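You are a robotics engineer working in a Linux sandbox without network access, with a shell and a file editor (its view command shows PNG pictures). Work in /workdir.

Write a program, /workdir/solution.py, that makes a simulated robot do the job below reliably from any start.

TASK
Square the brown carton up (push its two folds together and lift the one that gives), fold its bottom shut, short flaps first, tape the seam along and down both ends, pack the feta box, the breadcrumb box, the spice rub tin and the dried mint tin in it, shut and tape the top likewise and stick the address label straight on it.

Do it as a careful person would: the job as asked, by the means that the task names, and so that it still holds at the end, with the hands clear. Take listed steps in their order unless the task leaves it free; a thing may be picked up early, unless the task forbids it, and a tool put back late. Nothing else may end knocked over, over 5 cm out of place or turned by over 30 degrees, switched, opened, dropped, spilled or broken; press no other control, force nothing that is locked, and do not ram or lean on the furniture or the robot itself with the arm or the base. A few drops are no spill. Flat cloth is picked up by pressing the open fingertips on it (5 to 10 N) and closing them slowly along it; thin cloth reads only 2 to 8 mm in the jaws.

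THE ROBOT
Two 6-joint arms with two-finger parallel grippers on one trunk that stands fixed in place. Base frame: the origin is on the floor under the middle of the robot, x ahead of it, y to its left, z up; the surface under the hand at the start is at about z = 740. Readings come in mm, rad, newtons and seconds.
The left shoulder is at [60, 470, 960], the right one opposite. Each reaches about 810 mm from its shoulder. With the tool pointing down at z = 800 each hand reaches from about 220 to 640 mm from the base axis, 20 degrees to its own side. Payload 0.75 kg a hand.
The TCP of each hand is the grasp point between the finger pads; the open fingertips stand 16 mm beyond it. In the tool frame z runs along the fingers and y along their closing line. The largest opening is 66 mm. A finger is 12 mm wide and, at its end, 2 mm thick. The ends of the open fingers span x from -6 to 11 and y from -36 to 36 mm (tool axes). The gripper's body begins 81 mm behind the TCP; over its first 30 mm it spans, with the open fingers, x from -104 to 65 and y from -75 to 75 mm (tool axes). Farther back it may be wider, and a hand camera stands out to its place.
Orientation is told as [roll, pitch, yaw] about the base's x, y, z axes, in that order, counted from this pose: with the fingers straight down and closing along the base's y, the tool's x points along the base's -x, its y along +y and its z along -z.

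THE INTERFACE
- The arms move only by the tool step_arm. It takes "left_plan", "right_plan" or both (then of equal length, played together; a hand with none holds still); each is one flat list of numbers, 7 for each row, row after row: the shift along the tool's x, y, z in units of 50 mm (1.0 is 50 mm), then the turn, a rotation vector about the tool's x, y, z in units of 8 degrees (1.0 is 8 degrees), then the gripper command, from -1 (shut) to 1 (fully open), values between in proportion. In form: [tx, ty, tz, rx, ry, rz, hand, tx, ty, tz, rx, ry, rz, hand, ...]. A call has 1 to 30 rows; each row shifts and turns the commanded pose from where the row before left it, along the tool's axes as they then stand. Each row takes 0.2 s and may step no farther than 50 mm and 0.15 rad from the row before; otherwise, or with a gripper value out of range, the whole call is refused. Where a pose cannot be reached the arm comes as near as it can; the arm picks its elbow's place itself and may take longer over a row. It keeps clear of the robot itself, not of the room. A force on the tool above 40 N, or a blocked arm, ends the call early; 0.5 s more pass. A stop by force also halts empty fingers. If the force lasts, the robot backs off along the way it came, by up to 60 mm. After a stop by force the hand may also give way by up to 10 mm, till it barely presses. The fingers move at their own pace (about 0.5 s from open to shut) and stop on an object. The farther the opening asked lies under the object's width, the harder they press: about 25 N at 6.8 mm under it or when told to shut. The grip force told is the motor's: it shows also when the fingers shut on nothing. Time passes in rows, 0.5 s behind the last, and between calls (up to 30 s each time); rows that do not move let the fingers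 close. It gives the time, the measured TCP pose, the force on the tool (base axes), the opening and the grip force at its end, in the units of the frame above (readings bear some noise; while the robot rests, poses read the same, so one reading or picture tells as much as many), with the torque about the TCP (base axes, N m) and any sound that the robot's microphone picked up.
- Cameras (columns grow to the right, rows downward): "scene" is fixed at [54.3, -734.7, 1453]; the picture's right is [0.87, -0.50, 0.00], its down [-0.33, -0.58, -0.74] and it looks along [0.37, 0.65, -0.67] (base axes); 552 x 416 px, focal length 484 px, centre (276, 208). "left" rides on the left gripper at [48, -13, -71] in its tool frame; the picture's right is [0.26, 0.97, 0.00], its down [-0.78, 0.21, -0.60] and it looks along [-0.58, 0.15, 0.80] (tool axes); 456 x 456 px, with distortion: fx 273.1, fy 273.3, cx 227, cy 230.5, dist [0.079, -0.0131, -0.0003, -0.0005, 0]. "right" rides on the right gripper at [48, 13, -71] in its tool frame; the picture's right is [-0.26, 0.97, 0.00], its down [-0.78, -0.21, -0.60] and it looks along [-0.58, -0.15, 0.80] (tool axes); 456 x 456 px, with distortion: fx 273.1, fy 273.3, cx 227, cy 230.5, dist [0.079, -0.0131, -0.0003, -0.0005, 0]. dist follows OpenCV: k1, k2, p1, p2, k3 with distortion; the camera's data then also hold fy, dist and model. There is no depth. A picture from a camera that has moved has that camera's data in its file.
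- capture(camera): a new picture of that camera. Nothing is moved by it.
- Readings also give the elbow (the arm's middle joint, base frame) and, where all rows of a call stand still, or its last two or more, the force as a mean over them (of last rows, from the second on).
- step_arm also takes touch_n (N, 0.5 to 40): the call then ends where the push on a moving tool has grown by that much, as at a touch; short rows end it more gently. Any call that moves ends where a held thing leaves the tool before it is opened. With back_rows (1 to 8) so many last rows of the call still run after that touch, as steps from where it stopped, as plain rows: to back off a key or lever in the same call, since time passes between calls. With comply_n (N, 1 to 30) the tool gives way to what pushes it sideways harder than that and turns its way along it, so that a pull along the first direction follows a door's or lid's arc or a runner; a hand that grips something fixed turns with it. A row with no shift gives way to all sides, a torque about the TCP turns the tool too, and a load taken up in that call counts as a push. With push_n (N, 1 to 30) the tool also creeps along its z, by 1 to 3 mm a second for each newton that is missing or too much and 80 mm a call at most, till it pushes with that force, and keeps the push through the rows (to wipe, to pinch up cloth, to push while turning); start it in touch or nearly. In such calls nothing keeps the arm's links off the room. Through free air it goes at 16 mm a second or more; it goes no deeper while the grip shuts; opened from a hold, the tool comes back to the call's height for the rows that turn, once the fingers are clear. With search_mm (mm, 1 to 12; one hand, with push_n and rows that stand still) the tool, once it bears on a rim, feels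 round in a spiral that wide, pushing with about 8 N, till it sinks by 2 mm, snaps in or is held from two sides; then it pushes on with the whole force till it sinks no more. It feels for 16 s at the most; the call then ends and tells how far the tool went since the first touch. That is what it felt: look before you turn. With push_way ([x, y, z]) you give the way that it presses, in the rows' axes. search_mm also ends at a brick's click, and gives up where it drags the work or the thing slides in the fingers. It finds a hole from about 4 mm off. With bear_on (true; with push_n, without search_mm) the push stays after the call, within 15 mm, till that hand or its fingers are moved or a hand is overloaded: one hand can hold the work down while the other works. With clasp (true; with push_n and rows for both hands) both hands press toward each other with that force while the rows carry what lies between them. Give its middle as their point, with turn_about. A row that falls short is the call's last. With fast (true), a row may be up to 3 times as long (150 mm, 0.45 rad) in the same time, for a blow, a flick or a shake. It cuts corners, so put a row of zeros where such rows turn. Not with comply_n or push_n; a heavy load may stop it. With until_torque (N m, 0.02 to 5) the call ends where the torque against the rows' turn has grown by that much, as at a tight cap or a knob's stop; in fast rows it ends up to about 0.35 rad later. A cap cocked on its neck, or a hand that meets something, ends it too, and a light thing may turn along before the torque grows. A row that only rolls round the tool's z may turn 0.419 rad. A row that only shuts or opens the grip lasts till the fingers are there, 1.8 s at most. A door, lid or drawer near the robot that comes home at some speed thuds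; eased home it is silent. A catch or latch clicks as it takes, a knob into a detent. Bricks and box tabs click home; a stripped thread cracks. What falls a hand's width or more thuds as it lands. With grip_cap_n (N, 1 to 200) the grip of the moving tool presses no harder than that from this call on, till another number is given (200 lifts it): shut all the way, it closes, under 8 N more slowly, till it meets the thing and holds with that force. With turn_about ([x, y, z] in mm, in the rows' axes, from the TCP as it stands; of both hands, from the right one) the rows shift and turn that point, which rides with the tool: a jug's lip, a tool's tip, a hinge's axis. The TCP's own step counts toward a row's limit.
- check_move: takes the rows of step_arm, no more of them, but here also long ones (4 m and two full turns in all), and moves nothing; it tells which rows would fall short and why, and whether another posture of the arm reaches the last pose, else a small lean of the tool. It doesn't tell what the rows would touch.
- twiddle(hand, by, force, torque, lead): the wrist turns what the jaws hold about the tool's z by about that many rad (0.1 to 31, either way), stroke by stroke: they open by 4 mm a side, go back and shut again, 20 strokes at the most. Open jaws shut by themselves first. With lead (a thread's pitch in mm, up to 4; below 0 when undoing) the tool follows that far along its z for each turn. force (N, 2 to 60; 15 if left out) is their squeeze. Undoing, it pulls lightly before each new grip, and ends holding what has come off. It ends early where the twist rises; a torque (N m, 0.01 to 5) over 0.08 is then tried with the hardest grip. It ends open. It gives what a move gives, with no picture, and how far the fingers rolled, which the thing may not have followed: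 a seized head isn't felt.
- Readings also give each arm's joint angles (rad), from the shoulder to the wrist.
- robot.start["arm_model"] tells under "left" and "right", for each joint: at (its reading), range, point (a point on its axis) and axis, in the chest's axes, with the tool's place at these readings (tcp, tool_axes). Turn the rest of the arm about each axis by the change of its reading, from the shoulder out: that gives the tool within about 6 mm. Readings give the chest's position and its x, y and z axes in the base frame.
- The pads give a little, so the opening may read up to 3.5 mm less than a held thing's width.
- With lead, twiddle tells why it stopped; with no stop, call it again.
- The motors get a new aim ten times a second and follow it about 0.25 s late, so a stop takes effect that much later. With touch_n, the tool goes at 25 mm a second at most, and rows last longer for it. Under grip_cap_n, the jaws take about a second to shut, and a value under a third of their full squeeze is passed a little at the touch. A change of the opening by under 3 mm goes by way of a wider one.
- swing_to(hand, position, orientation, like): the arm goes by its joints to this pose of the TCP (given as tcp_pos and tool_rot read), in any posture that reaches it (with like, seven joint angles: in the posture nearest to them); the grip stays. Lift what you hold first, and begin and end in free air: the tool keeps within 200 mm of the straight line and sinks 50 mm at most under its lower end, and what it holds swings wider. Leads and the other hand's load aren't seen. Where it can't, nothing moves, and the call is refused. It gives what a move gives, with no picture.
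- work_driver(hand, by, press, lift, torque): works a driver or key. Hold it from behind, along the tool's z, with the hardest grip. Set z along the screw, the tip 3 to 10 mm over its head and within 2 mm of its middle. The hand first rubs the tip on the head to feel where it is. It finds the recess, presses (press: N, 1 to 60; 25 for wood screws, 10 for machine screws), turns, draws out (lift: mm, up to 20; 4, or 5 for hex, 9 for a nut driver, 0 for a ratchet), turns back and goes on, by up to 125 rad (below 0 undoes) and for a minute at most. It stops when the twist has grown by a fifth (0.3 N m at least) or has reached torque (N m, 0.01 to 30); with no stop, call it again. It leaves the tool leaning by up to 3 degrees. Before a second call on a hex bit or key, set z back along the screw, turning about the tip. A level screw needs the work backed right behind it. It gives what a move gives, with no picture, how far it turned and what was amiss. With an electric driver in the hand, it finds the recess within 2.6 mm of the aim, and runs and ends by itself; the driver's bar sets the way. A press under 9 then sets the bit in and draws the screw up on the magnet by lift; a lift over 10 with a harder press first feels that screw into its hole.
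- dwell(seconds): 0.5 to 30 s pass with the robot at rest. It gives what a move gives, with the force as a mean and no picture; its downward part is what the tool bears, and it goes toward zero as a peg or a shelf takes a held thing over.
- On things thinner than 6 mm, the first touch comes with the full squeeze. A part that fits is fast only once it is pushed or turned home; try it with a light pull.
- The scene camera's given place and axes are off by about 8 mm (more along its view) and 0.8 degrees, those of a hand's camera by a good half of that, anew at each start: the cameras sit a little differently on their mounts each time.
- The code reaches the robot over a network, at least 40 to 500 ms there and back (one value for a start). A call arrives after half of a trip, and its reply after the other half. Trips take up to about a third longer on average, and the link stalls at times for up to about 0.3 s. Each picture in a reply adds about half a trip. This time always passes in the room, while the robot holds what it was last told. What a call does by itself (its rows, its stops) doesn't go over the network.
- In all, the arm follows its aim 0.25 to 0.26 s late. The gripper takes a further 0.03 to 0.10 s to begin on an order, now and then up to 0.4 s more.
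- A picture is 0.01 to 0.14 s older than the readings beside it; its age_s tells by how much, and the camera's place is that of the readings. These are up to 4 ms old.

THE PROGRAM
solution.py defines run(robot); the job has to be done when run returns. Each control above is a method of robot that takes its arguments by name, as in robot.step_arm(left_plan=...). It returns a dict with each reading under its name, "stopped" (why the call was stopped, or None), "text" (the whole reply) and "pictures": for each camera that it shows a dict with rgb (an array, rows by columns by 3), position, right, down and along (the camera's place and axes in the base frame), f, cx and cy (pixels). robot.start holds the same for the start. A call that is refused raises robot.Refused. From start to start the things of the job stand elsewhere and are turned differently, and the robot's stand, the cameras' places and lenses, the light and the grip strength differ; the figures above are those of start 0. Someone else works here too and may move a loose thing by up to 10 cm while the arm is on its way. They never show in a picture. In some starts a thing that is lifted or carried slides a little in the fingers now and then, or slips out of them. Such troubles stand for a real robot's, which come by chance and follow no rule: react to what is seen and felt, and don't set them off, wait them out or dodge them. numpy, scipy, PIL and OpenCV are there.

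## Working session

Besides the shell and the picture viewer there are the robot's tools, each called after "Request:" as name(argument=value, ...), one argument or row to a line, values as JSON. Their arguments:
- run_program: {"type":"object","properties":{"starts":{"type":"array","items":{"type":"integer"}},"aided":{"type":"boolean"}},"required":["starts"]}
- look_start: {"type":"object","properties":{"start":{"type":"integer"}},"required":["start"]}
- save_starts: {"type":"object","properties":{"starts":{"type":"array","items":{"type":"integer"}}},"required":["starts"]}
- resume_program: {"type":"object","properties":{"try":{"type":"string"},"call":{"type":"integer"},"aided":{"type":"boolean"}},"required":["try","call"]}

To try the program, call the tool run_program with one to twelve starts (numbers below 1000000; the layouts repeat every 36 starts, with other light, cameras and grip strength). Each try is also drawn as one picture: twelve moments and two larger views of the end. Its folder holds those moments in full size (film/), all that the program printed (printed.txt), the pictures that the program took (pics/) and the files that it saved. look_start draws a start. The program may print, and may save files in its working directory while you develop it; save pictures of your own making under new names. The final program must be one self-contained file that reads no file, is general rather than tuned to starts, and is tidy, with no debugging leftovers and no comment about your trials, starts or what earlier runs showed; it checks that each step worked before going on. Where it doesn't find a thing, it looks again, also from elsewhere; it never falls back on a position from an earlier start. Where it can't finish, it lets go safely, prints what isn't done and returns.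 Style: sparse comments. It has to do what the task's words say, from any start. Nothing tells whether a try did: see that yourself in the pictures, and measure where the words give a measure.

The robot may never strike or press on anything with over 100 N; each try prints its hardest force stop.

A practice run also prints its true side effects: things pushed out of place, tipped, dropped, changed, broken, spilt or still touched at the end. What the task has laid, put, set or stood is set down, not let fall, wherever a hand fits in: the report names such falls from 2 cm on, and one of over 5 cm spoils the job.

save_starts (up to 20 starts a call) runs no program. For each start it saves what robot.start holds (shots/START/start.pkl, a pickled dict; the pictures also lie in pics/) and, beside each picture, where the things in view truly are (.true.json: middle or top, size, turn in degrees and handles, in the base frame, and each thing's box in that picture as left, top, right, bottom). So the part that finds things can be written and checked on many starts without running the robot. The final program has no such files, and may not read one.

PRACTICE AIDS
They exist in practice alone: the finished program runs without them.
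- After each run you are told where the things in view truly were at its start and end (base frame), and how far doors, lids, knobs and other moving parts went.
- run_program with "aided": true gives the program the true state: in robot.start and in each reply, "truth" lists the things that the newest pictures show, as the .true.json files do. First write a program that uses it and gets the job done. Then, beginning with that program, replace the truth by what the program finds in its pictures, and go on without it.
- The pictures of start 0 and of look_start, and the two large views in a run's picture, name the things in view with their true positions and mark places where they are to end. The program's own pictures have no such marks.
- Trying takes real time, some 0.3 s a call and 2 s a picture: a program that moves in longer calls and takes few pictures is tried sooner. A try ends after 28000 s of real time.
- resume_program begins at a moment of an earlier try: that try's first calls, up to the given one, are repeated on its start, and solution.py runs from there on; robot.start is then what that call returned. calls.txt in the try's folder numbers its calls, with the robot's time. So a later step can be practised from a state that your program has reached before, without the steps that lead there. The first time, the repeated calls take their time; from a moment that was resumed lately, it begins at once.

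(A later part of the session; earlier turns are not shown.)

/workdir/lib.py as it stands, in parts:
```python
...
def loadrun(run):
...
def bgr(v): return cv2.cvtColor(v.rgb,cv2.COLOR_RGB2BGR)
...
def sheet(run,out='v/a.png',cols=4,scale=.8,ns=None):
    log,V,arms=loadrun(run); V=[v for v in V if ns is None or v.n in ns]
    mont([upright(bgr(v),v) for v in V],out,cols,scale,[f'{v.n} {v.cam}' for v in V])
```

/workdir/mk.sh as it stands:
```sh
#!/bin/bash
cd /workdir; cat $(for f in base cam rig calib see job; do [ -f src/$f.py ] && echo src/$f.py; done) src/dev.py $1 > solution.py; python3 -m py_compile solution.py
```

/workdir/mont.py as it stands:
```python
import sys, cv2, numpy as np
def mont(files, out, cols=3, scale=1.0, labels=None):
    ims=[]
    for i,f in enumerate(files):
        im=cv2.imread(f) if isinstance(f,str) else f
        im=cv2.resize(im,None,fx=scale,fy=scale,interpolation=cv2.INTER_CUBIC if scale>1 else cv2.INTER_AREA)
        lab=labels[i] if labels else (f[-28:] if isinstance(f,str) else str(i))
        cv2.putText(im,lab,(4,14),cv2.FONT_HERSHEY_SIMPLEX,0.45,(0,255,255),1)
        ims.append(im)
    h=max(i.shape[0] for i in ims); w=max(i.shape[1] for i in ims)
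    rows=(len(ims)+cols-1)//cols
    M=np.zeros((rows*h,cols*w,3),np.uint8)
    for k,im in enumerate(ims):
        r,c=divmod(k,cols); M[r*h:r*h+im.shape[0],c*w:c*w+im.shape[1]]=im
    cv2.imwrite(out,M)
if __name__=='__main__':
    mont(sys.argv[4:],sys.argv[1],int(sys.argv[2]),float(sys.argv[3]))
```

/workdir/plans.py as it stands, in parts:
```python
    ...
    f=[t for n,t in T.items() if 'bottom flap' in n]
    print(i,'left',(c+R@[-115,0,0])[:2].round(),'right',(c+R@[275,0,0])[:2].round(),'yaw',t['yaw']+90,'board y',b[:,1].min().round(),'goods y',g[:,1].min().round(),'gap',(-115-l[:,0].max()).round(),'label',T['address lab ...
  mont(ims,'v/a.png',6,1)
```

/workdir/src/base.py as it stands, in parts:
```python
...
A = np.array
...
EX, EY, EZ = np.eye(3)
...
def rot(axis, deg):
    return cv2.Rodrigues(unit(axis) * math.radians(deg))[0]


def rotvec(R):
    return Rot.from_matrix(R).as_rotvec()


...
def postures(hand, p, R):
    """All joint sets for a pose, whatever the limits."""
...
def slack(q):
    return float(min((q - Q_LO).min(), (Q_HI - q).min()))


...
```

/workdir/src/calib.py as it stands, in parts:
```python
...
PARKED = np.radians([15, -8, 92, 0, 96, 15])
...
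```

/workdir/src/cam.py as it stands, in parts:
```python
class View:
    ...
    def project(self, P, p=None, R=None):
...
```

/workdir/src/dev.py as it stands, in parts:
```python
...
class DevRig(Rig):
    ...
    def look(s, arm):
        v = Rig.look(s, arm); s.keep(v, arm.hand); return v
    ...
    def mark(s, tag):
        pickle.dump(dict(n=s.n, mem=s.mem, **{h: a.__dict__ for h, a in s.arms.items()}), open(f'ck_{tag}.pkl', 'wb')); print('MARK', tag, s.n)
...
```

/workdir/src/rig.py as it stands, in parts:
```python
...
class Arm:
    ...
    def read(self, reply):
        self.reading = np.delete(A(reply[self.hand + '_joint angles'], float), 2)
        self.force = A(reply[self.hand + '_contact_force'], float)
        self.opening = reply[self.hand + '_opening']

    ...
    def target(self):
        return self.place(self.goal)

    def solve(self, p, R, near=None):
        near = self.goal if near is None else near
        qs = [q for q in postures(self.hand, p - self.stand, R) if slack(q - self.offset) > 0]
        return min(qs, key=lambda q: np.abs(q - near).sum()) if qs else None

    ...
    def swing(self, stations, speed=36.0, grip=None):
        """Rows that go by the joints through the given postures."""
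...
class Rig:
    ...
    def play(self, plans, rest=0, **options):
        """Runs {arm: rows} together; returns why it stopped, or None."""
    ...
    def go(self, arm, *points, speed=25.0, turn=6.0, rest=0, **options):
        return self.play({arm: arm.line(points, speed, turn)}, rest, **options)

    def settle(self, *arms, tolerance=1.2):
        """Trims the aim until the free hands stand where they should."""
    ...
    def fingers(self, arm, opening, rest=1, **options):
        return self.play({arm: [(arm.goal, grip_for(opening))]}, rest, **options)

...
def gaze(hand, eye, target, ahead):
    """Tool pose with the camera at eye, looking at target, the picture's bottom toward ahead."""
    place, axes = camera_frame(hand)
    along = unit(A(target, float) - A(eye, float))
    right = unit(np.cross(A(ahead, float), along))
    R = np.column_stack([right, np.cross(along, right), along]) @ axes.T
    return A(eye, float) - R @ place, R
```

Request:
resume_program(
  try="011_start25",
  call=62,
  aided=true,
)

```text
start 25: the program ran to its end; ended at 200 s after 36 calls; force stops 0; side effects: none; picture: runs/013_start25/film.png
truly, at the start (base frame, mm): brown carton middle [460.0, -163.0, 742.0], turned -90.0 degrees; feta box middle [443.0, 239.0, 766.0], turned -92.0 degrees; brown carton inside top [415.0, -163.0, 823.0], turned -90.0 degrees; breadcrumb box middle [347.0, 243.0, 768.0], turned -92.0 degrees; spice rub tin middle [439.0, 129.0, 767.0], turned 178.0 degrees; dried mint tin middle [343.0, 133.0, 769.0], turned 178.0 degrees; address label middle [581.0, 60.0, 815.0], turned -90.0 degrees; goods board middle [393.0, 193.0, 744.0], turned 178.0 degrees; brown carton left bottom flap middle [372.0, -128.0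, 748.0], turned to 0.0 degrees (shut 90.0, open 0.0); brown carton front bottom flap middle [368.0, -163.0, 742.0], turned to 0.0 degrees (shut 90.0, open 0.0); brown carton left wall middle [459.0, -128.0, 748.0], turned to 2.0 degrees (shut 90.0, open 0.0); label feeder middle [607.0, 60.0, 777.0], turned -90.0 degrees; brown carton back bottom flap middle [369.0, -323.0, 751.0], turned to 0.0 degrees (shut 90.0, open 0.0); brown carton right bottom flap middle [373.0, -358.0, 745.0], turned to -0.0 degrees (shut 90.0, open 0.0); brown carton back wall middle [460.0, -323.0, 751.0], turned to 178.0 degrees (shut 90.0, open 0.0); brown carton left top flap middle [547.0, -127.0, 748.0], turned to 0.0 degrees (shut 90.0, open 0.0)
truly, at the end (base frame, mm): brown carton middle [514.0, -140.0, 744.0], turned -78.0 degrees; feta box middle [443.0, 239.0, 766.0], turned -92.0 degrees; brown carton inside top [474.0, -148.0, 827.0], turned -78.0 degrees; spice rub tin middle [439.0, 129.0, 767.0], turned 178.0 degrees; address label middle [581.0, 60.0, 815.0], turned -90.0 degrees; brown carton front bottom flap middle [425.0, -159.0, 747.0], turned to 0.5 degrees (shut 90.0, open 0.0); brown carton left bottom flap middle [418.0, -95.0, 810.0], turned to -1.1 degrees (shut 90.0, open 0.0); brown carton back bottom flap middle [454.0, -261.0, 857.0], turned to 18.9 degrees (shut 90.0, open 0.0); brown carton left wall middle [503.0, -77.0, 807.0], turned to 48.4 degrees (shut 90.0, open 0.0); brown carton right bottom flap middle [469.0, -329.0, 802.0], turned to -10.4 degrees (shut 90.0, open 0.0); brown carton back wall middle [541.0, -242.0, 867.0], turned to 131.6 degrees (shut 90.0, open 0.0); brown carton right wall middle [552.0, -305.0, 804.0], turned to 48.4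 degrees (shut 90.0, open 0.0); brown carton front top flap middle [604.0, -120.0, 742.0], turned to 1.6 degrees (shut 90.0, open 0.0); brown carton left top flap middle [588.0, -59.0, 804.0], turned to 0.8 degrees (shut 90.0, open 0.0); brown carton back top flap middle [630.0, -223.0, 864.0], turned to 0.0 degrees (shut 90.0, open 0.0); brown carton right top flap middle [638.0, -286.0, 801.0], turned to 0.0 degrees (shut 90.0, open 0.0)
truly, parts that move: brown carton left bottom flap turns from 90 (shut) to 0 (open) degrees: 0 at the start, -3.2 to 0.9 on the way, -1.1 at the end; brown carton front bottom flap turns from 90 (shut) to 0 (open) degrees: 0 at the start, -12.7 to 0.6 on the way, 0.5 at the end; brown carton left wall turns from 90 (shut) to 0 (open) degrees: 2 at the start, 2 to 129.9 on the way, 48.4 at the end; brown carton back bottom flap turns from 90 (shut) to 0 (open) degrees: 0 at the start, 0 to 41.3 on the way, 18.9 at the end; brown carton right bottom flap turns from 90 (shut) to 0 (open) degrees: -0 at the start, -29.2 to -0 on the way, -10.4 at the end; brown carton back wall turns from 90 (shut) to 0 (open) degrees: 178 at the start, 50.1 to 178 on the way, 131.6 at the end; brown carton left top flap turns from 90 (shut) to 0 (open) degrees: 0 at the start, 0 to 1 on the way, 0.8 at the end; brown carton right wall turns from 90 (shut) to 0 (open) degrees: 111.4 at the start, 44.4 to 129.9 on the way, 48.4 at the end
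64 128 tilt 49 [458.0, -208.0, 829.0] 129.9 eL [2. 1. 0.] eR [ 1. -3.  2.]
66 90 tilt 20 [457.0, -172.0, 781.0] 91.0 eL [ 2.  1. -1.] eR [ 1. -2. -1.]
68 70 tilt 0 [458.0, -170.0, 742.0] 71.9 eL [ 1. -0.  1.] eR [-1. -2. -2.]
70 20 tilt 0 [458.0, -170.0, 742.0] 71.9 eL [ 1. -0.  1.] eR [ 0. -0. -0.]
72 50 tilt 0 [458.0, -170.0, 742.0] 71.9 eL [-0. -1.  0.] eR [1. 0. 1.]
74 90 tilt 0 [458.0, -170.0, 742.0] 71.9 eL [-0. -1.  1.] eR [-1. -0. -1.]
77 pin l [ 330. -144.  759.] err [ 2.6 -4.6 12. ] [-0.9 -0.3 -0.1] F [-5. 12. 10.] op 0.0
MARK flap 80
82 30 15.8 58.6 [458.0, -171.0, 742.0] [-4. -3. 10.]
84 back 3.8 58.7 [458.0, -171.0, 742.0] [-0. -1. -6.]
86 60 24.3 50.6 [470.0, -154.0, 745.0] [-15. -18.  22.]
88 back 9.2 53.6 [468.0, -156.0, 742.0] [ 0. -0. -5.]
90 90 41.3 44.4 [478.0, -141.0, 752.0] [-26. -18.  16.]
92 back 18.9 49.0 [497.0, -140.0, 744.0] [-0.  0. -6.]
96 held 20.2 46.6 [515.0, -139.0, 745.0] [-1. -2.  2.]
98 back 18.9 48.4 [514.0, -140.0, 744.0] [ 0.  0. -5.]
```

```bash
cd /workdir
python3 -c "
exec(open('lib.py').read())
sheet('013',ns=(75,82,86,90,94),cols=5,scale=.9)"; ls runs/013_start25/film
```

```text
00_99s.png
01_99s.png
02_108s.png
03_114s.png
04_119s.png
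05_126s.png
06_140s.png
07_153s.png
08_163s.png
09_164s.png
10_194s.png
11_200s.png
```

View /workdir/runs/013_start25/film.png

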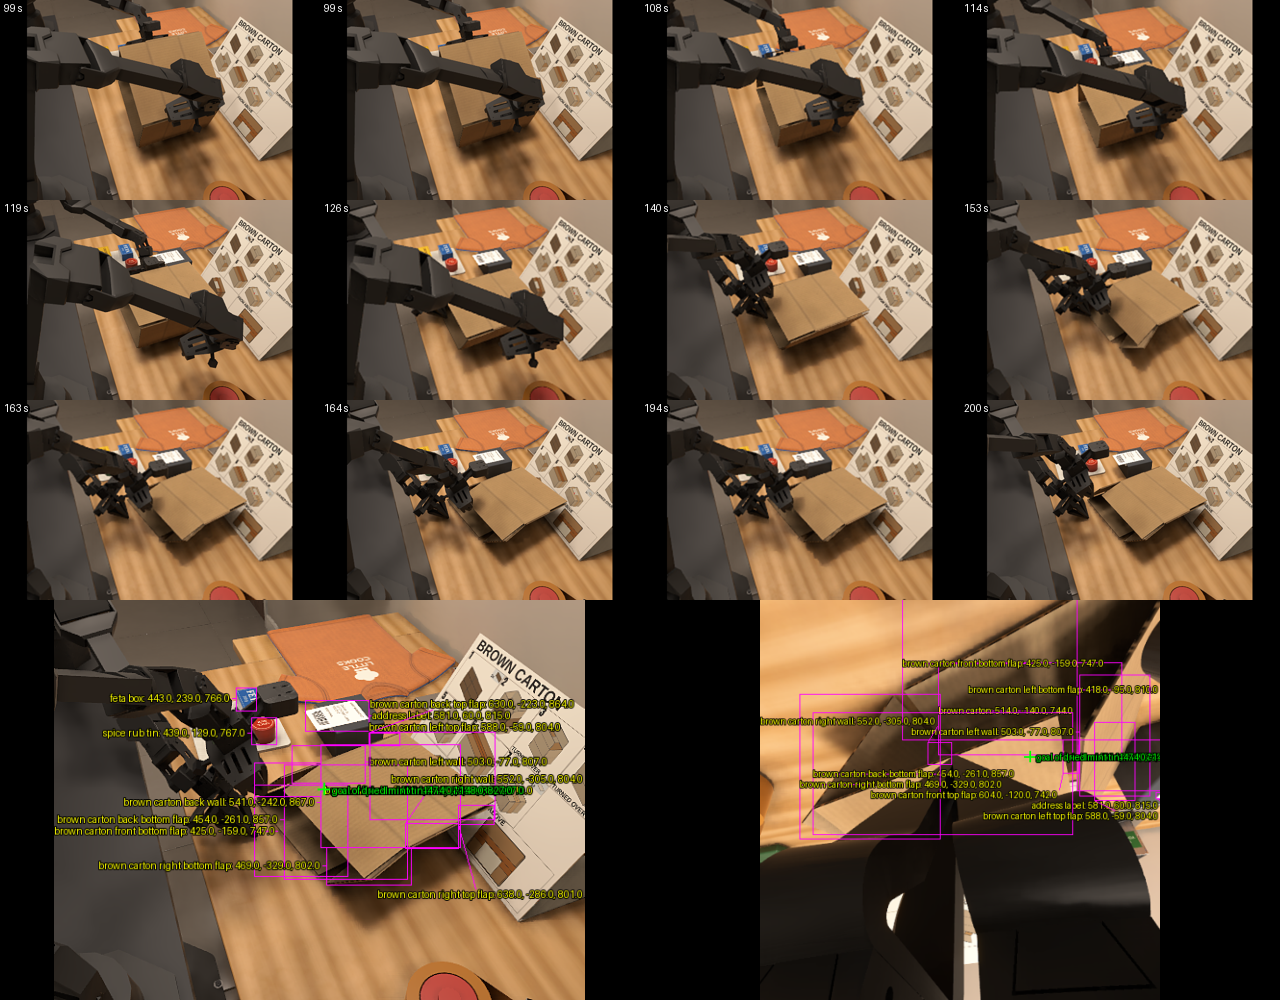

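```bash
cd /workdir && cat > gunm.py <<'EOF'
exec(open('lib.py').read())
log,V,arms=loadrun('006'); V={v.n:v for v in V}
g=V[28].truth['red tape gun']; print(g); R=rot(EZ,g['yaw']); c=A([*g['centre'][:2],0])
def rect(v,z,x0,x1,y0,y1,k):
    xs=np.arange(x1,x0,-1/k); ys=np.arange(y1,y0,-1/k); Y,X=np.meshgrid(ys,xs)
    im=cv2.remap(bgr(v),v.project(np.dstack([X,Y,np.full(X.shape,z)])@R.T+c).astype(np.float32),None,cv2.INTER_CUBIC)
    im=np.clip((im/255.)**.7*255,0,255).astype(np.uint8)
    for x in range(x0,x1+1,10):
        for y in range(y0,y1+1,10):
            cv2.circle(im,(int((y1-y)*k),int((x1-x)*k)),2 if x%50==0 and y%50==0 else 1,(0,255,0),-1)
        if x%50==0: cv2.putText(im,str(x),(0,int((x1-x)*k)),0,.4,(255,255,255))
    for y in range(y0,y1+1,10):
        if y%50==0: cv2.putText(im,str(y),(int((y1-y)*k),12),0,.4,(255,255,255))
    return im
mont([rect(V[28],794,-160,170,-70,70,2.6),rect(V[28],742,-160,170,-70,70,2.6),rect(V[36],783,-160,170,-70,70,2.6),rect(V[30],794,60,170,-50,30,7.8)],'v/a.png',4,1)
mont([rect(V[n],794,100,170,-50,20,7) for n in (28,30,32,34)],'v/b.png',4,1)
EOF
python3 gunm.py
```

```text
{'name': 'red tape gun', 'centre': [419.0, -513.0, 769.0], 'size': [307.0, 125.0, 58.0], 'yaw': 14.0, 'tilt': 0, 'foot_top_z': [740.0, 798.0], 'handles': [[333.0, -553.0, 769.0]]}
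```

View /workdir/v/a.png

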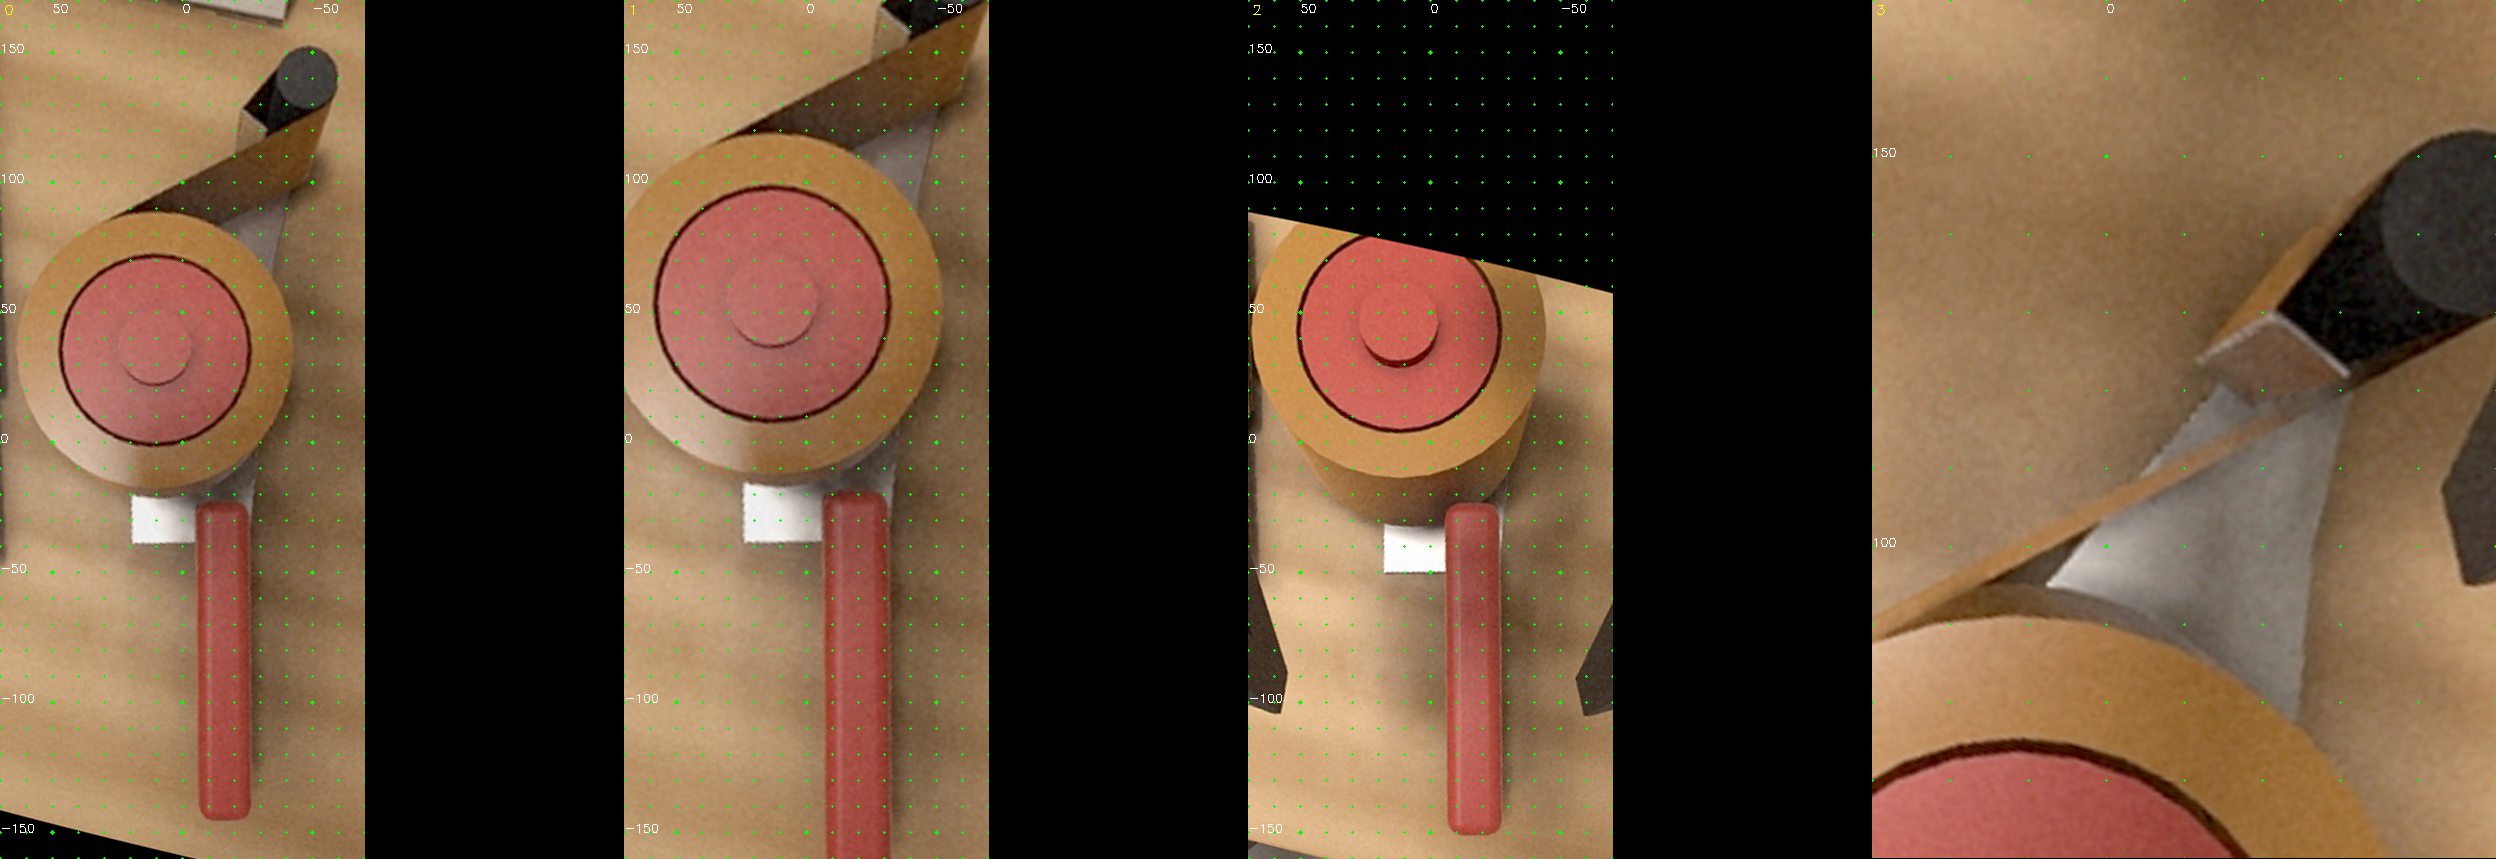

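View /workdir/v/b.png

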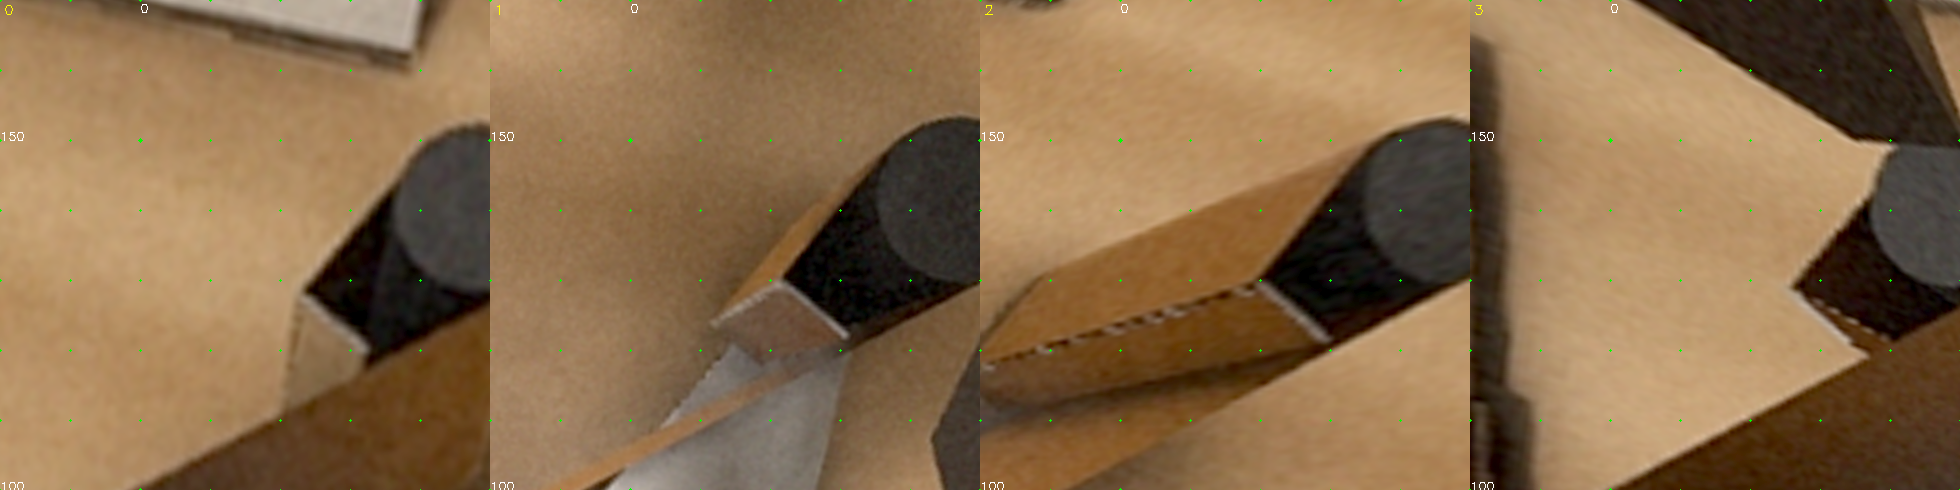

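```bash
cd /workdir
cat > feas.py <<'EOF'
exec(open('lib.py').read())
ROLLER=A([141,-47.5,0]); GRIP=A([-48,-16.5,-4])
def gunpose(P,t,g,G):
    g=math.radians(g); gx=-EZ*math.cos(g)+t*math.sin(g); gz=np.cross(EZ,t); Rg=np.column_stack([gx,np.cross(gz,gx),gz])
    return P+Rg@(GRIP-ROLLER),Rg@G
for name,G in (('A',np.diag([-1.,1,-1])),('B',np.diag([1.,-1,-1]))):
  print(name,'pick',[np.degrees(q).round() for q in postures('right',A([394,-586,765.]),G)])
  for head in (120,150,165,180):
    t=rot(EZ,head)@EX
    for top in (925,848):
      c=A([450,-170,top]); print(name,head,top)
      for s,h,g in ((-127,-50,15),(-127,12,10),(0,12,-20),(127,12,-55),(127,-50,-65),(127,-50,-30)):
        if (s,h) in((-127,12),(127,12)) or g==-30: continue
        qs=postures('right',*gunpose(c+t*s+EZ*h,t,g,G)); print('   ',s,h,g,*[(np.degrees(q).round().astype(int).tolist(),'ok' if slack(q)>0 else 'X') for q in qs])
EOF
python3 feas.py | awk '/pick/||/ 925/{p=1} / 848/{p=0} p'
```

```text
A pick [array([-19.,  24., 120.,   0.,  36., -19.]), array([ -19.,   24.,  120., -180.,  -36.,  161.])]
A 120 925
    -127 -50 15 ([4, 8, 124, 144, 48, 41], 'ok') ([4, 8, 124, -36, -48, -139], 'ok')
    0 12 -20 ([49, -3, 121, -143, 33, -52], 'ok') ([49, -3, 121, 37, -33, 128], 'ok')
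    127 -50 -65 ([80, 35, 94, -118, 60, -109], 'ok') ([80, 35, 94, 62, -60, 71], 'ok')
A 150 925
    -127 -50 15 ([3, 31, 87, 107, 61, 73], 'ok') ([3, 31, 87, -73, -61, -107], 'ok')
    0 12 -20 ([30, -5, 122, 128, 40, 24], 'ok') ([30, -5, 122, -52, -40, -156], 'ok')
    127 -50 -65 ([81, 12, 137, -156, 61, -77], 'ok') ([81, 12, 137, 24, -61, 103], 'ok')
A 165 925
    -127 -50 15 ([6, 44, 62, 96, 70, 88], 'ok') ([6, 44, 62, -84, -70, -92], 'ok')
    0 12 -20 ([21, 0, 117, 108, 58, 38], 'ok') ([21, 0, 117, -72, -58, -142], 'ok')
    127 -50 -65 ([71, 3, 153, 176, 66, -63], 'X') ([71, 3, 153, -4, -66, 117], 'ok')
A 180 925
    -127 -50 15
    0 12 -20 ([16, 7, 107, 97, 75, 44], 'ok') ([16, 7, 107, -83, -75, -136], 'ok')
    127 -50 -65 ([45, -4, 163, 133, 75, -50], 'ok') ([45, -4, 163, -47, -75, 130], 'ok')
B pick [array([-19.,  24., 120.,   0.,  36., 161.]), array([ -19.,   24.,  120., -180.,  -36.,  -19.])]
B 120 925
    -127 -50 15 ([4, 8, 124, 144, 48, -139], 'ok') ([4, 8, 124, -36, -48, 41], 'ok')
    0 12 -20 ([49, -3, 121, -143, 33, 128], 'ok') ([49, -3, 121, 37, -33, -52], 'ok')
    127 -50 -65 ([80, 35, 94, -118, 60, 71], 'ok') ([80, 35, 94, 62, -60, -109], 'ok')
B 150 925
    -127 -50 15 ([3, 31, 87, 107, 61, -107], 'ok') ([3, 31, 87, -73, -61, 73], 'ok')
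    0 12 -20 ([30, -5, 122, 128, 40, -156], 'ok') ([30, -5, 122, -52, -40, 24], 'ok')
    127 -50 -65 ([81, 12, 137, -156, 61, 103], 'ok') ([81, 12, 137, 24, -61, -77], 'ok')
B 165 925
    -127 -50 15 ([6, 44, 62, 96, 70, -92], 'ok') ([6, 44, 62, -84, -70, 88], 'ok')
    0 12 -20 ([21, 0, 117, 108, 58, -142], 'ok') ([21, 0, 117, -72, -58, 38], 'ok')
    127 -50 -65 ([71, 3, 153, 176, 66, 117], 'X') ([71, 3, 153, -4, -66, -63], 'ok')
B 180 925
    -127 -50 15
    0 12 -20 ([16, 7, 107, 97, 75, -136], 'ok') ([16, 7, 107, -83, -75, 44], 'ok')
    127 -50 -65 ([45, -4, 163, 133, 75, 130], 'ok') ([45, -4, 163, -47, -75, -50], 'ok')
```

```bash
cd /workdir && cat > exp6.py <<'EOF'
RESUME='/workdir/runs/008_start25/ck_cal.pkl'
ROLLER=A([141,-47.5,0]); GRIP=A([-48,-16.5,-4]); G=np.diag([-1.,1,-1])
def gunpose(P,t,g):
    g=math.radians(g); gx=-EZ*math.cos(g)+t*math.sin(g); gz=np.cross(EZ,t); Rg=np.column_stack([gx,np.cross(gz,gx),gz])
    return A(P,float)+Rg@(GRIP-ROLLER),Rg@G
def experiment(rig):
    L,Rr=rig.left,rig.right
    t=rig.mem['T']['red tape gun']; Rg=rot(EZ,t['yaw']); p=A(t['centre'])+Rg@GRIP; R=Rg@G
    def tell(tag,arm=Rr):
        rig.look(arm); T={t['name']:t for t in rig.log[-1][3]['truth']}; g=T.get('red tape gun'); p,R=Rr.pose
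        print(rig.n,tag,g and ((R.T@(A(g['centre'])-p)).round(),(R.T@(A(g['handles'][0])-p)).round(),g['tilt']),'e',(p-Rr.target[0]).round(0),np.degrees(rotvec(R@Rr.target[1].T)).round(1),'F',Rr.force.round(0),Rr.opening,rig.reply['right_gripper_force'],T.get('brown carton',{}).get('centre'),[n for n in T if 'tape' in n and 'gun' not in n])
    rig.play({Rr:Rr.swing([Rr.solve(p+EZ*80,R,PARKED)],grip=.5)}); rig.go(Rr,(p+EZ*20,R)); rig.settle(Rr); rig.go(Rr,(p,R),speed=10); rig.fingers(Rr,0,rest=3); tell('grip')
    Rr.load=(.35,A([-60,20,0.]))
    rig.go(Rr,(p+EZ*30,R),speed=6); tell('30'); rig.go(Rr,(p+EZ*200,R),speed=15); tell('200')
    t=rot(EZ,150)@EX; P=A([520,-300,752.5+12])
    q=Rr.solve(*gunpose(P+EZ*120,t,-20),np.radians([20,0,120,120,50,30]))
    rig.play({Rr:Rr.swing([q],speed=20),L:L.swing([L.solve(*gaze('left',[440,40,930],P+EZ*60,[.3,-1,0]),PARKED)])}); rig.settle(Rr); tell('upright',L)
    rig.go(Rr,gunpose(P+EZ*20,t,-20),speed=12); rig.settle(Rr); tell('near',L); rig.mark('gun')
    rig.go(Rr,gunpose(P-EZ*4,t,-20),speed=4); tell('press',L)
    for s in (30,80,140):
        rig.go(Rr,gunpose(P-EZ*4+t*s,t,-20),speed=8); tell(s,L)
    rig.mark('laid')
    rig.go(Rr,gunpose(P+EZ*25+t*170,t,-20),speed=8); tell('up',L)
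    for g in (10,35,55):
        rig.go(Rr,gunpose(P+EZ*35+t*(175+g*.3),t,g),speed=12,turn=3); tell(g,L)
    rig.go(Rr,gunpose(P+EZ*80+t*200,t,55),speed=8); tell('away',L)
EOF
./mk.sh exp6.py
```

```text
(no output)
```

Request:
resume_program(
  try="008_start25",
  call=29,
  aided=true,
)

```text
start 25: the program ran to its end; ended at 116 s after 39 calls; force stops 0; side effects: kit gun is still touched; picture: runs/014_start25/film.png
truly, at the start (base frame, mm): brown carton middle [460.0, -163.0, 742.0], turned -90.0 degrees; feta box middle [443.0, 239.0, 766.0], turned -92.0 degrees; brown carton inside top [415.0, -163.0, 823.0], turned -90.0 degrees; breadcrumb box middle [347.0, 243.0, 768.0], turned -92.0 degrees; spice rub tin middle [439.0, 129.0, 767.0], turned 178.0 degrees; dried mint tin middle [343.0, 133.0, 769.0], turned 178.0 degrees; address label middle [581.0, 60.0, 815.0], turned -90.0 degrees; goods board middle [393.0, 193.0, 744.0], turned 178.0 degrees; brown carton left bottom flap middle [372.0, -128.0, 748.0], turned to 0.0 degrees (shut 90.0, open 0.0); brown carton front bottom flap middle [368.0, -163.0, 742.0], turned to 0.0 degrees (shut 90.0, open 0.0); brown carton left wall middle [459.0, -128.0, 748.0], turned to 2.0 degrees (shut 90.0, open 0.0); label feeder middle [607.0, 60.0, 777.0], turned -90.0 degrees; brown carton back bottom flap middle [369.0, -323.0, 751.0], turned to 0.0 degrees (shut 90.0, open 0.0); brown carton right bottom flap middle [373.0, -358.0, 745.0], turned to -0.0 degrees (shut 90.0, open 0.0); brown carton back wall middle [460.0, -323.0, 751.0], turned to 178.0 degrees (shut 90.0, open 0.0); brown carton left top flap middle [547.0, -127.0, 748.0], turned to 0.0 degrees (shut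 90.0, open 0.0)
truly, at the end (base frame, mm): feta box middle [443.0, 239.0, 766.0], turned -92.0 degrees; brown carton inside top [415.0, -163.0, 823.0], turned -90.0 degrees; spice rub tin middle [439.0, 129.0, 767.0], turned 178.0 degrees; address label middle [581.0, 60.0, 815.0], turned -90.0 degrees; red tape gun middle [484.0, -247.0, 881.0], turned 110.0 degrees; brown carton left wall middle [459.0, -128.0, 748.0], turned to 2.0 degrees (shut 90.0, open 0.0); brown carton back wall middle [460.0, -323.0, 751.0], turned to 178.0 degrees (shut 90.0, open 0.0); brown carton back top flap middle [552.0, -322.0, 751.0], turned to 0.0 degrees (shut 90.0, open 0.0); brown carton left bottom flap middle [372.0, -128.0, 748.0], turned to 0.0 degrees (shut 90.0, open 0.0); brown carton right wall middle [461.0, -358.0, 745.0], turned to 2.0 degrees (shut 90.0, open 0.0); brown carton left top flap middle [547.0, -127.0, 748.0], turned to 0.0 degrees (shut 90.0, open 0.0); brown carton right top flap middle [548.0, -357.0, 745.0], turned to -0.0 degrees (shut 90.0, open 0.0); brown carton back bottom flap middle [369.0, -323.0, 751.0], turned to 0.0 degrees (shut 90.0, open 0.0); brown carton front bottom flap middle [368.0, -163.0, 742.0], turned to 0.0 degrees (shut 90.0, open 0.0); brown carton front top flap middle [551.0, -162.0, 742.0], turned to 0.0 degrees (shut 90.0, open 0.0); label feeder middle [607.0, 60.0, 777.0], turned -90.0 degrees
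truly, parts that move: brown carton left bottom flap turns from 90 (shut) to 0 (open) degrees: 0 at the start, 0 to 0 on the way, 0 at the end; brown carton front bottom flap turns from 90 (shut) to 0 (open) degrees: 0 at the start, 0 to 0 on the way, 0 at the end; brown carton left wall turns from 90 (shut) to 0 (open) degrees: 2 at the start, 2 to 2 on the way, 2 at the end; brown carton back bottom flap turns from 90 (shut) to 0 (open) degrees: 0 at the start, 0 to 0 on the way, 0 at the end; brown carton right bottom flap turns from 90 (shut) to 0 (open) degrees: -0 at the start, -0 to -0 on the way, -0 at the end; brown carton back wall turns from 90 (shut) to 0 (open) degrees: 178 at the start, 178 to 178 on the way, 178 at the end; brown carton left top flap turns from 90 (shut) to 0 (open) degrees: 0 at the start, 0 to 0 on the way, 0 at the end; brown carton right wall turns from 90 (shut) to 0 (open) degrees: 2 at the start, 2 to 2 on the way, 2 at the end
35 grip (array([-48.,  17.,  -6.]), array([46.,  2., -6.]), 0) e [ 0.  1. -2.] [0.1 0.1 0.2] F [ 4. -2.  9.] 21.6 29.9 [460.0, -163.0, 742.0] []
37 30 (array([-50.,  19.,   3.]), array([ 42.,   1., -12.]), 9) e [-1.  2. -3.] [0.3 0.2 0.4] F [-1.  0. -8.] 21.8 30.1 [460.0, -163.0, 742.0] []
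39 200 (array([-49.,  16.,  29.]), array([ 26.,  -1., -27.]), 37) e [-0.  1. -3.] [0.2 0.4 0.4] F [ 0.  0. -9.] 21.6 29.9 [460.0, -163.0, 742.0] []
45 upright (array([-49.,  16.,  25.]), array([ 26.,   0., -31.]), 123) e [-1. -0. -1.] [-0.2 -0.4  0.2] F [ 2.  1. -0.] 21.6 29.4 None []
50 near (array([-49.,  15.,  25.]), array([ 27.,  -0., -30.]), 123) e [ 1. -1.  1.] [-0.1 -0.1 -0.1] F [ 6. -1. -9.] 21.6 30.1 None []
MARK gun 50
52 press (array([-48.,  14.,  25.]), array([ 27.,  -1., -29.]), 123) e [-1. -0. -1.] [-0.3  0.4  0. ] F [ 0.  0. -0.] 21.6 29.9 None []
54 30 (array([-47.,  15.,  25.]), array([ 27.,  -1., -31.]), 123) e [-0.  0.  1.] [-0.  0.  0.] F [  6.   0. -10.] 21.6 29.8 None []
56 80 (array([-47.,  14.,  24.]), array([ 29.,  -1., -31.]), 123) e [ 1. -1. -1.] [-0.1  0.3  0.1] F [  6.   1. -11.] 21.6 30.0 None []
58 140 (array([-47.,  15.,  24.]), array([ 29.,  -1., -31.]), 123) e [ 0. -1. -2.] [-0.1  0.6 -0.2] F [  6.   1. -11.] 21.6 30.0 None []
MARK laid 58
60 up (array([-47.,  15.,  23.]), array([ 29.,  -0., -31.]), 122) e [ 1. -2. -4.] [-0.7  0.9 -0.2] F [  7.   3. -11.] 21.6 30.0 None []
62 10 (array([-50.,  15.,  24.]), array([ 26.,  -0., -31.]), 125) e [ 0. -2. -4.] [-0.4  0.3 -0.2] F [-7. -0. -1.] 21.6 30.5 None []
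64 35 (array([-50.,  16.,  24.]), array([ 27.,   1., -30.]), 118) e [-1. -0. -3.] [-0.5  0.2  0. ] F [-6.  1. -1.] 21.6 30.2 None []
66 55 (array([-50.,  16.,  25.]), array([ 27.,   1., -29.]), 110) e [-2. -1. -3.] [-0.6 -0.2  0.2] F [-7. -0.  1.] 21.6 30.3 None []
68 away (array([-50.,  16.,  24.]), array([ 26.,   1., -30.]), 110) e [ 1. -0. -4.] [-0.9 -0.4  0.1] F [  6.   1. -10.] 21.6 30.2 None []
```

```bash
cd /workdir && python3 - <<'EOF'
s=open('exp6.py').read()
s=s.replace("008_start25/ck_cal","014_start25/ck_gun").replace("GRIP=A([-48,-16.5,-4]); G=np.diag([-1.,1,-1])","G=(rot(EY,35.5)@np.diag([-1.,1,-1])).T; GRIP=-G@A([-49,15.5,25])")
a=s.index("    rig.play({Rr:Rr.swing([Rr.solve(p+EZ*80"); b=s.index("    rig.go(Rr,gunpose(P-EZ*4,t,-20),speed=4)")
s=s[:a]+'''    t=rot(EZ,150)@EX; P=A([520,-300,752.5+12]); print(G,GRIP)
    rig.go(Rr,gunpose(P+EZ*20,t,-20),speed=12,turn=3); rig.settle(Rr); tell('near',L); rig.mark('gun')
'''+s[b:]
open('exp6.py','w').write(s)
EOF
./mk.sh exp6.py
```

```text
(no output)
```

Request:
resume_program(
  try="014_start25",
  call=50,
  aided=true,
)

```text
start 25: the program ran to its end; ended at 123 s after 22 calls; force stops 0; side effects: kit gun is still touched; picture: runs/015_start25/film.png
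truly, at the start (base frame, mm): brown carton middle [460.0, -163.0, 742.0], turned -90.0 degrees; feta box middle [443.0, 239.0, 766.0], turned -92.0 degrees; brown carton inside top [415.0, -163.0, 823.0], turned -90.0 degrees; breadcrumb box middle [347.0, 243.0, 768.0], turned -92.0 degrees; spice rub tin middle [439.0, 129.0, 767.0], turned 178.0 degrees; dried mint tin middle [343.0, 133.0, 769.0], turned 178.0 degrees; address label middle [581.0, 60.0, 815.0], turned -90.0 degrees; goods board middle [393.0, 193.0, 744.0], turned 178.0 degrees; brown carton left bottom flap middle [372.0, -128.0, 748.0], turned to 0.0 degrees (shut 90.0, open 0.0); brown carton front bottom flap middle [368.0, -163.0, 742.0], turned to 0.0 degrees (shut 90.0, open 0.0); brown carton left wall middle [459.0, -128.0, 748.0], turned to 2.0 degrees (shut 90.0, open 0.0); label feeder middle [607.0, 60.0, 777.0], turned -90.0 degrees; brown carton back bottom flap middle [369.0, -323.0, 751.0], turned to 0.0 degrees (shut 90.0, open 0.0); brown carton right bottom flap middle [373.0, -358.0, 745.0], turned to -0.0 degrees (shut 90.0, open 0.0); brown carton back wall middle [460.0, -323.0, 751.0], turned to 178.0 degrees (shut 90.0, open 0.0); brown carton left top flap middle [547.0, -127.0, 748.0], turned to 0.0 degrees (shut 90.0, open 0.0)
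truly, at the end (base frame, mm): feta box middle [443.0, 239.0, 766.0], turned -92.0 degrees; brown carton inside top [415.0, -163.0, 823.0], turned -90.0 degrees; spice rub tin middle [439.0, 129.0, 767.0], turned 178.0 degrees; address label middle [581.0, 60.0, 815.0], turned -90.0 degrees; red tape gun middle [471.0, -272.0, 882.0], turned 150.0 degrees; brown carton left wall middle [459.0, -128.0, 748.0], turned to 2.0 degrees (shut 90.0, open 0.0); brown carton back wall middle [460.0, -323.0, 751.0], turned to 178.0 degrees (shut 90.0, open 0.0); brown carton back top flap middle [552.0, -322.0, 751.0], turned to 0.4 degrees (shut 90.0, open 0.0); brown carton left bottom flap middle [372.0, -128.0, 748.0], turned to 0.0 degrees (shut 90.0, open 0.0); brown carton left top flap middle [547.0, -127.0, 748.0], turned to 0.0 degrees (shut 90.0, open 0.0); brown carton right top flap middle [548.0, -357.0, 745.0], turned to 0.0 degrees (shut 90.0, open 0.0); brown carton right wall middle [461.0, -358.0, 745.0], turned to 2.0 degrees (shut 90.0, open 0.0); brown carton front bottom flap middle [368.0, -163.0, 742.0], turned to 0.0 degrees (shut 90.0, open 0.0); brown carton front top flap middle [551.0, -162.0, 742.0], turned to 0.0 degrees (shut 90.0, open 0.0); label feeder middle [607.0, 60.0, 777.0], turned -90.0 degrees; brown carton back bottom flap middle [369.0, -323.0, 751.0], turned to 0.4 degrees (shut 90.0, open 0.0)
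truly, parts that move: brown carton left bottom flap turns from 90 (shut) to 0 (open) degrees: 0 at the start, 0 to 0 on the way, 0 at the end; brown carton front bottom flap turns from 90 (shut) to 0 (open) degrees: 0 at the start, 0 to 0 on the way, 0 at the end; brown carton left wall turns from 90 (shut) to 0 (open) degrees: 2 at the start, 2 to 2 on the way, 2 at the end; brown carton back bottom flap turns from 90 (shut) to 0 (open) degrees: 0 at the start, 0 to 0.4 on the way, 0.4 at the end; brown carton right bottom flap turns from 90 (shut) to 0 (open) degrees: -0 at the start, -0 to -0 on the way, -0 at the end; brown carton back wall turns from 90 (shut) to 0 (open) degrees: 178 at the start, 178 to 178 on the way, 178 at the end; brown carton left top flap turns from 90 (shut) to 0 (open) degrees: 0 at the start, 0 to 0 on the way, 0 at the end; brown carton right wall turns from 90 (shut) to 0 (open) degrees: 2 at the start, 2 to 2 on the way, 2 at the end
[[-0.81  0.    0.58]
 [ 0.    1.    0.  ]
 [-0.58  0.   -0.81]] [-54.41 -15.5   -8.1 ]
54 near (array([-50.,  15.,  27.]), array([ 25.,  -0., -29.]), 90) e [-0. -0. -0.] [-0.3 -0.1  0.3] F [ 0.  1. -1.] 21.6 30.6 None []
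MARK gun 54
56 press (array([-49.,  16.,  26.]), array([ 27.,   0., -30.]), 91) e [ 2. -1.  4.] [-0.3 -1.1  0.2] F [ 0. -1.  4.] 21.6 29.8 None []
58 30 (array([-49.,  15.,  26.]), array([ 26.,  -0., -30.]), 91) e [ 3. -0.  6.] [-0.5 -1.5  0.1] F [ 7.  1. -1.] 21.6 30.2 None []
60 80 (array([-49.,  15.,  25.]), array([ 27.,  -1., -31.]), 91) e [ 3. -1.  5.] [-0.3 -1.2  0.2] F [ 7.  2. -2.] 21.6 29.4 None []
62 140 (array([-49.,  16.,  24.]), array([ 27.,  -0., -32.]), 91) e [ 2. -2.  4.] [-0.4 -0.9  0.3] F [5. 4. 1.] 21.6 30.3 None []
MARK laid 62
64 up (array([-50.,  15.,  25.]), array([ 26.,  -1., -31.]), 90) e [ 1. -2. -3.] [-0.   0.3 -0.4] F [ 2. -1. -6.] 21.6 29.9 None []
66 10 (array([-49.,  16.,  26.]), array([ 26.,   1., -30.]), 90) e [ 0.  1. -3.] [-0.5  0.5  0.1] F [-8. -1. -4.] 21.6 29.8 None []
68 35 (array([-49.,  17.,  27.]), array([ 27.,   1., -29.]), 91) e [ 1. -1. -1.] [-0.1 -0.2  0. ] F [-9. -1. -4.] 21.6 29.9 None []
70 55 (array([-50.,  17.,  27.]), array([ 27.,   1., -28.]), 91) e [ 1. -1. -2.] [-0.3 -0.6 -0. ] F [-9. -0. -2.] 21.6 30.2 None []
72 away (array([-50.,  17.,  27.]), array([ 26.,   2., -29.]), 91) e [ 0. -1. -2.] [-0.5 -0.6  0.3] F [ 9.  1. -9.] 21.6 29.6 None []
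```

```bash
cd /workdir && python3 -c "
exec(open('lib.py').read())
sheet('015',cols=5,scale=.9)"
```

```text
(no output)
```

View /workdir/v/a.png

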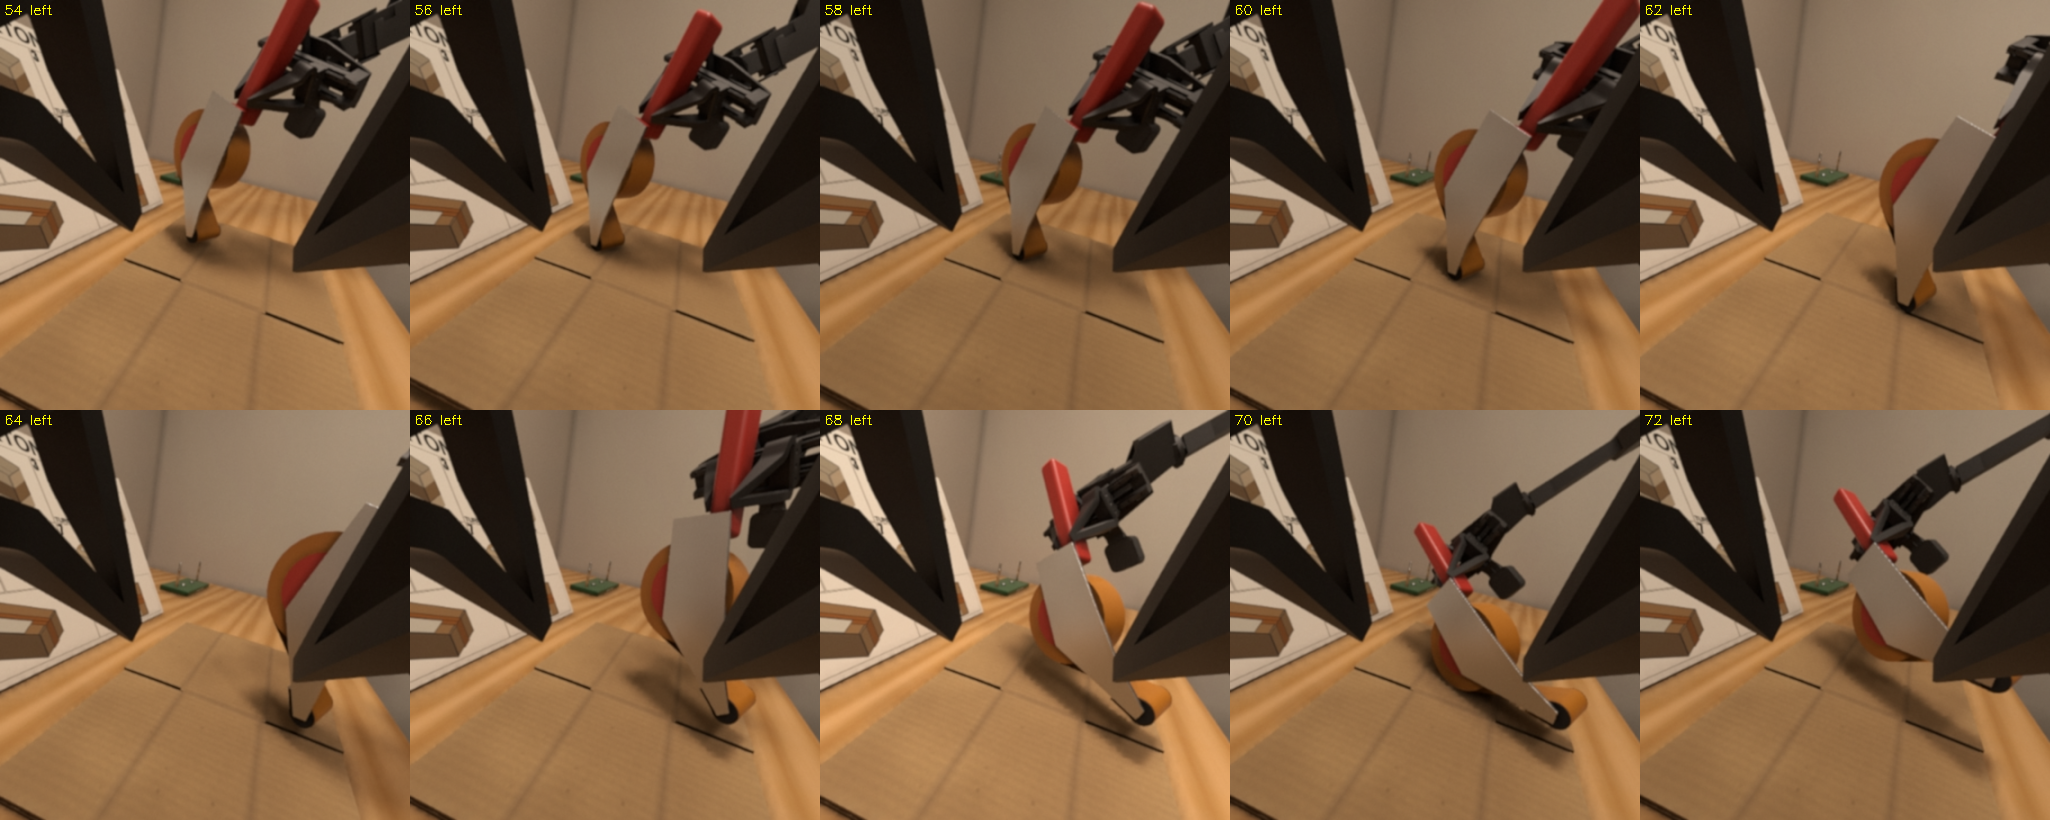

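```bash
cd /workdir && python3 - <<'EOF'
s=open('exp6.py').read()
s=s.replace("014_start25/ck_gun","015_start25/ck_gun")
a=s.index("    rig.go(Rr,gunpose(P+EZ*20,t,-20)")
s=s[:a]+'''    rig.play({L:L.swing([L.solve(*gaze('left',[500,-70,850],P+t*30+EZ*10,[.3,-1,0]),PARKED)])})
    for g in (-20,-60,15,36):
        rig.go(Rr,gunpose(P+EZ*20,t,g),speed=15,turn=4); rig.settle(Rr)
        rig.go(Rr,gunpose(P-EZ*12,t,g),speed=4,rest=6); tell(g,L)
        rig.go(Rr,gunpose(P-EZ*12+t*50,t,g),speed=4); rig.go(Rr,gunpose(P+EZ*20+t*60,t,g),speed=6); tell(g,L)
'''
open('exp6.py','w').write(s)
EOF
./mk.sh exp6.py
```

```text
(no output)
```

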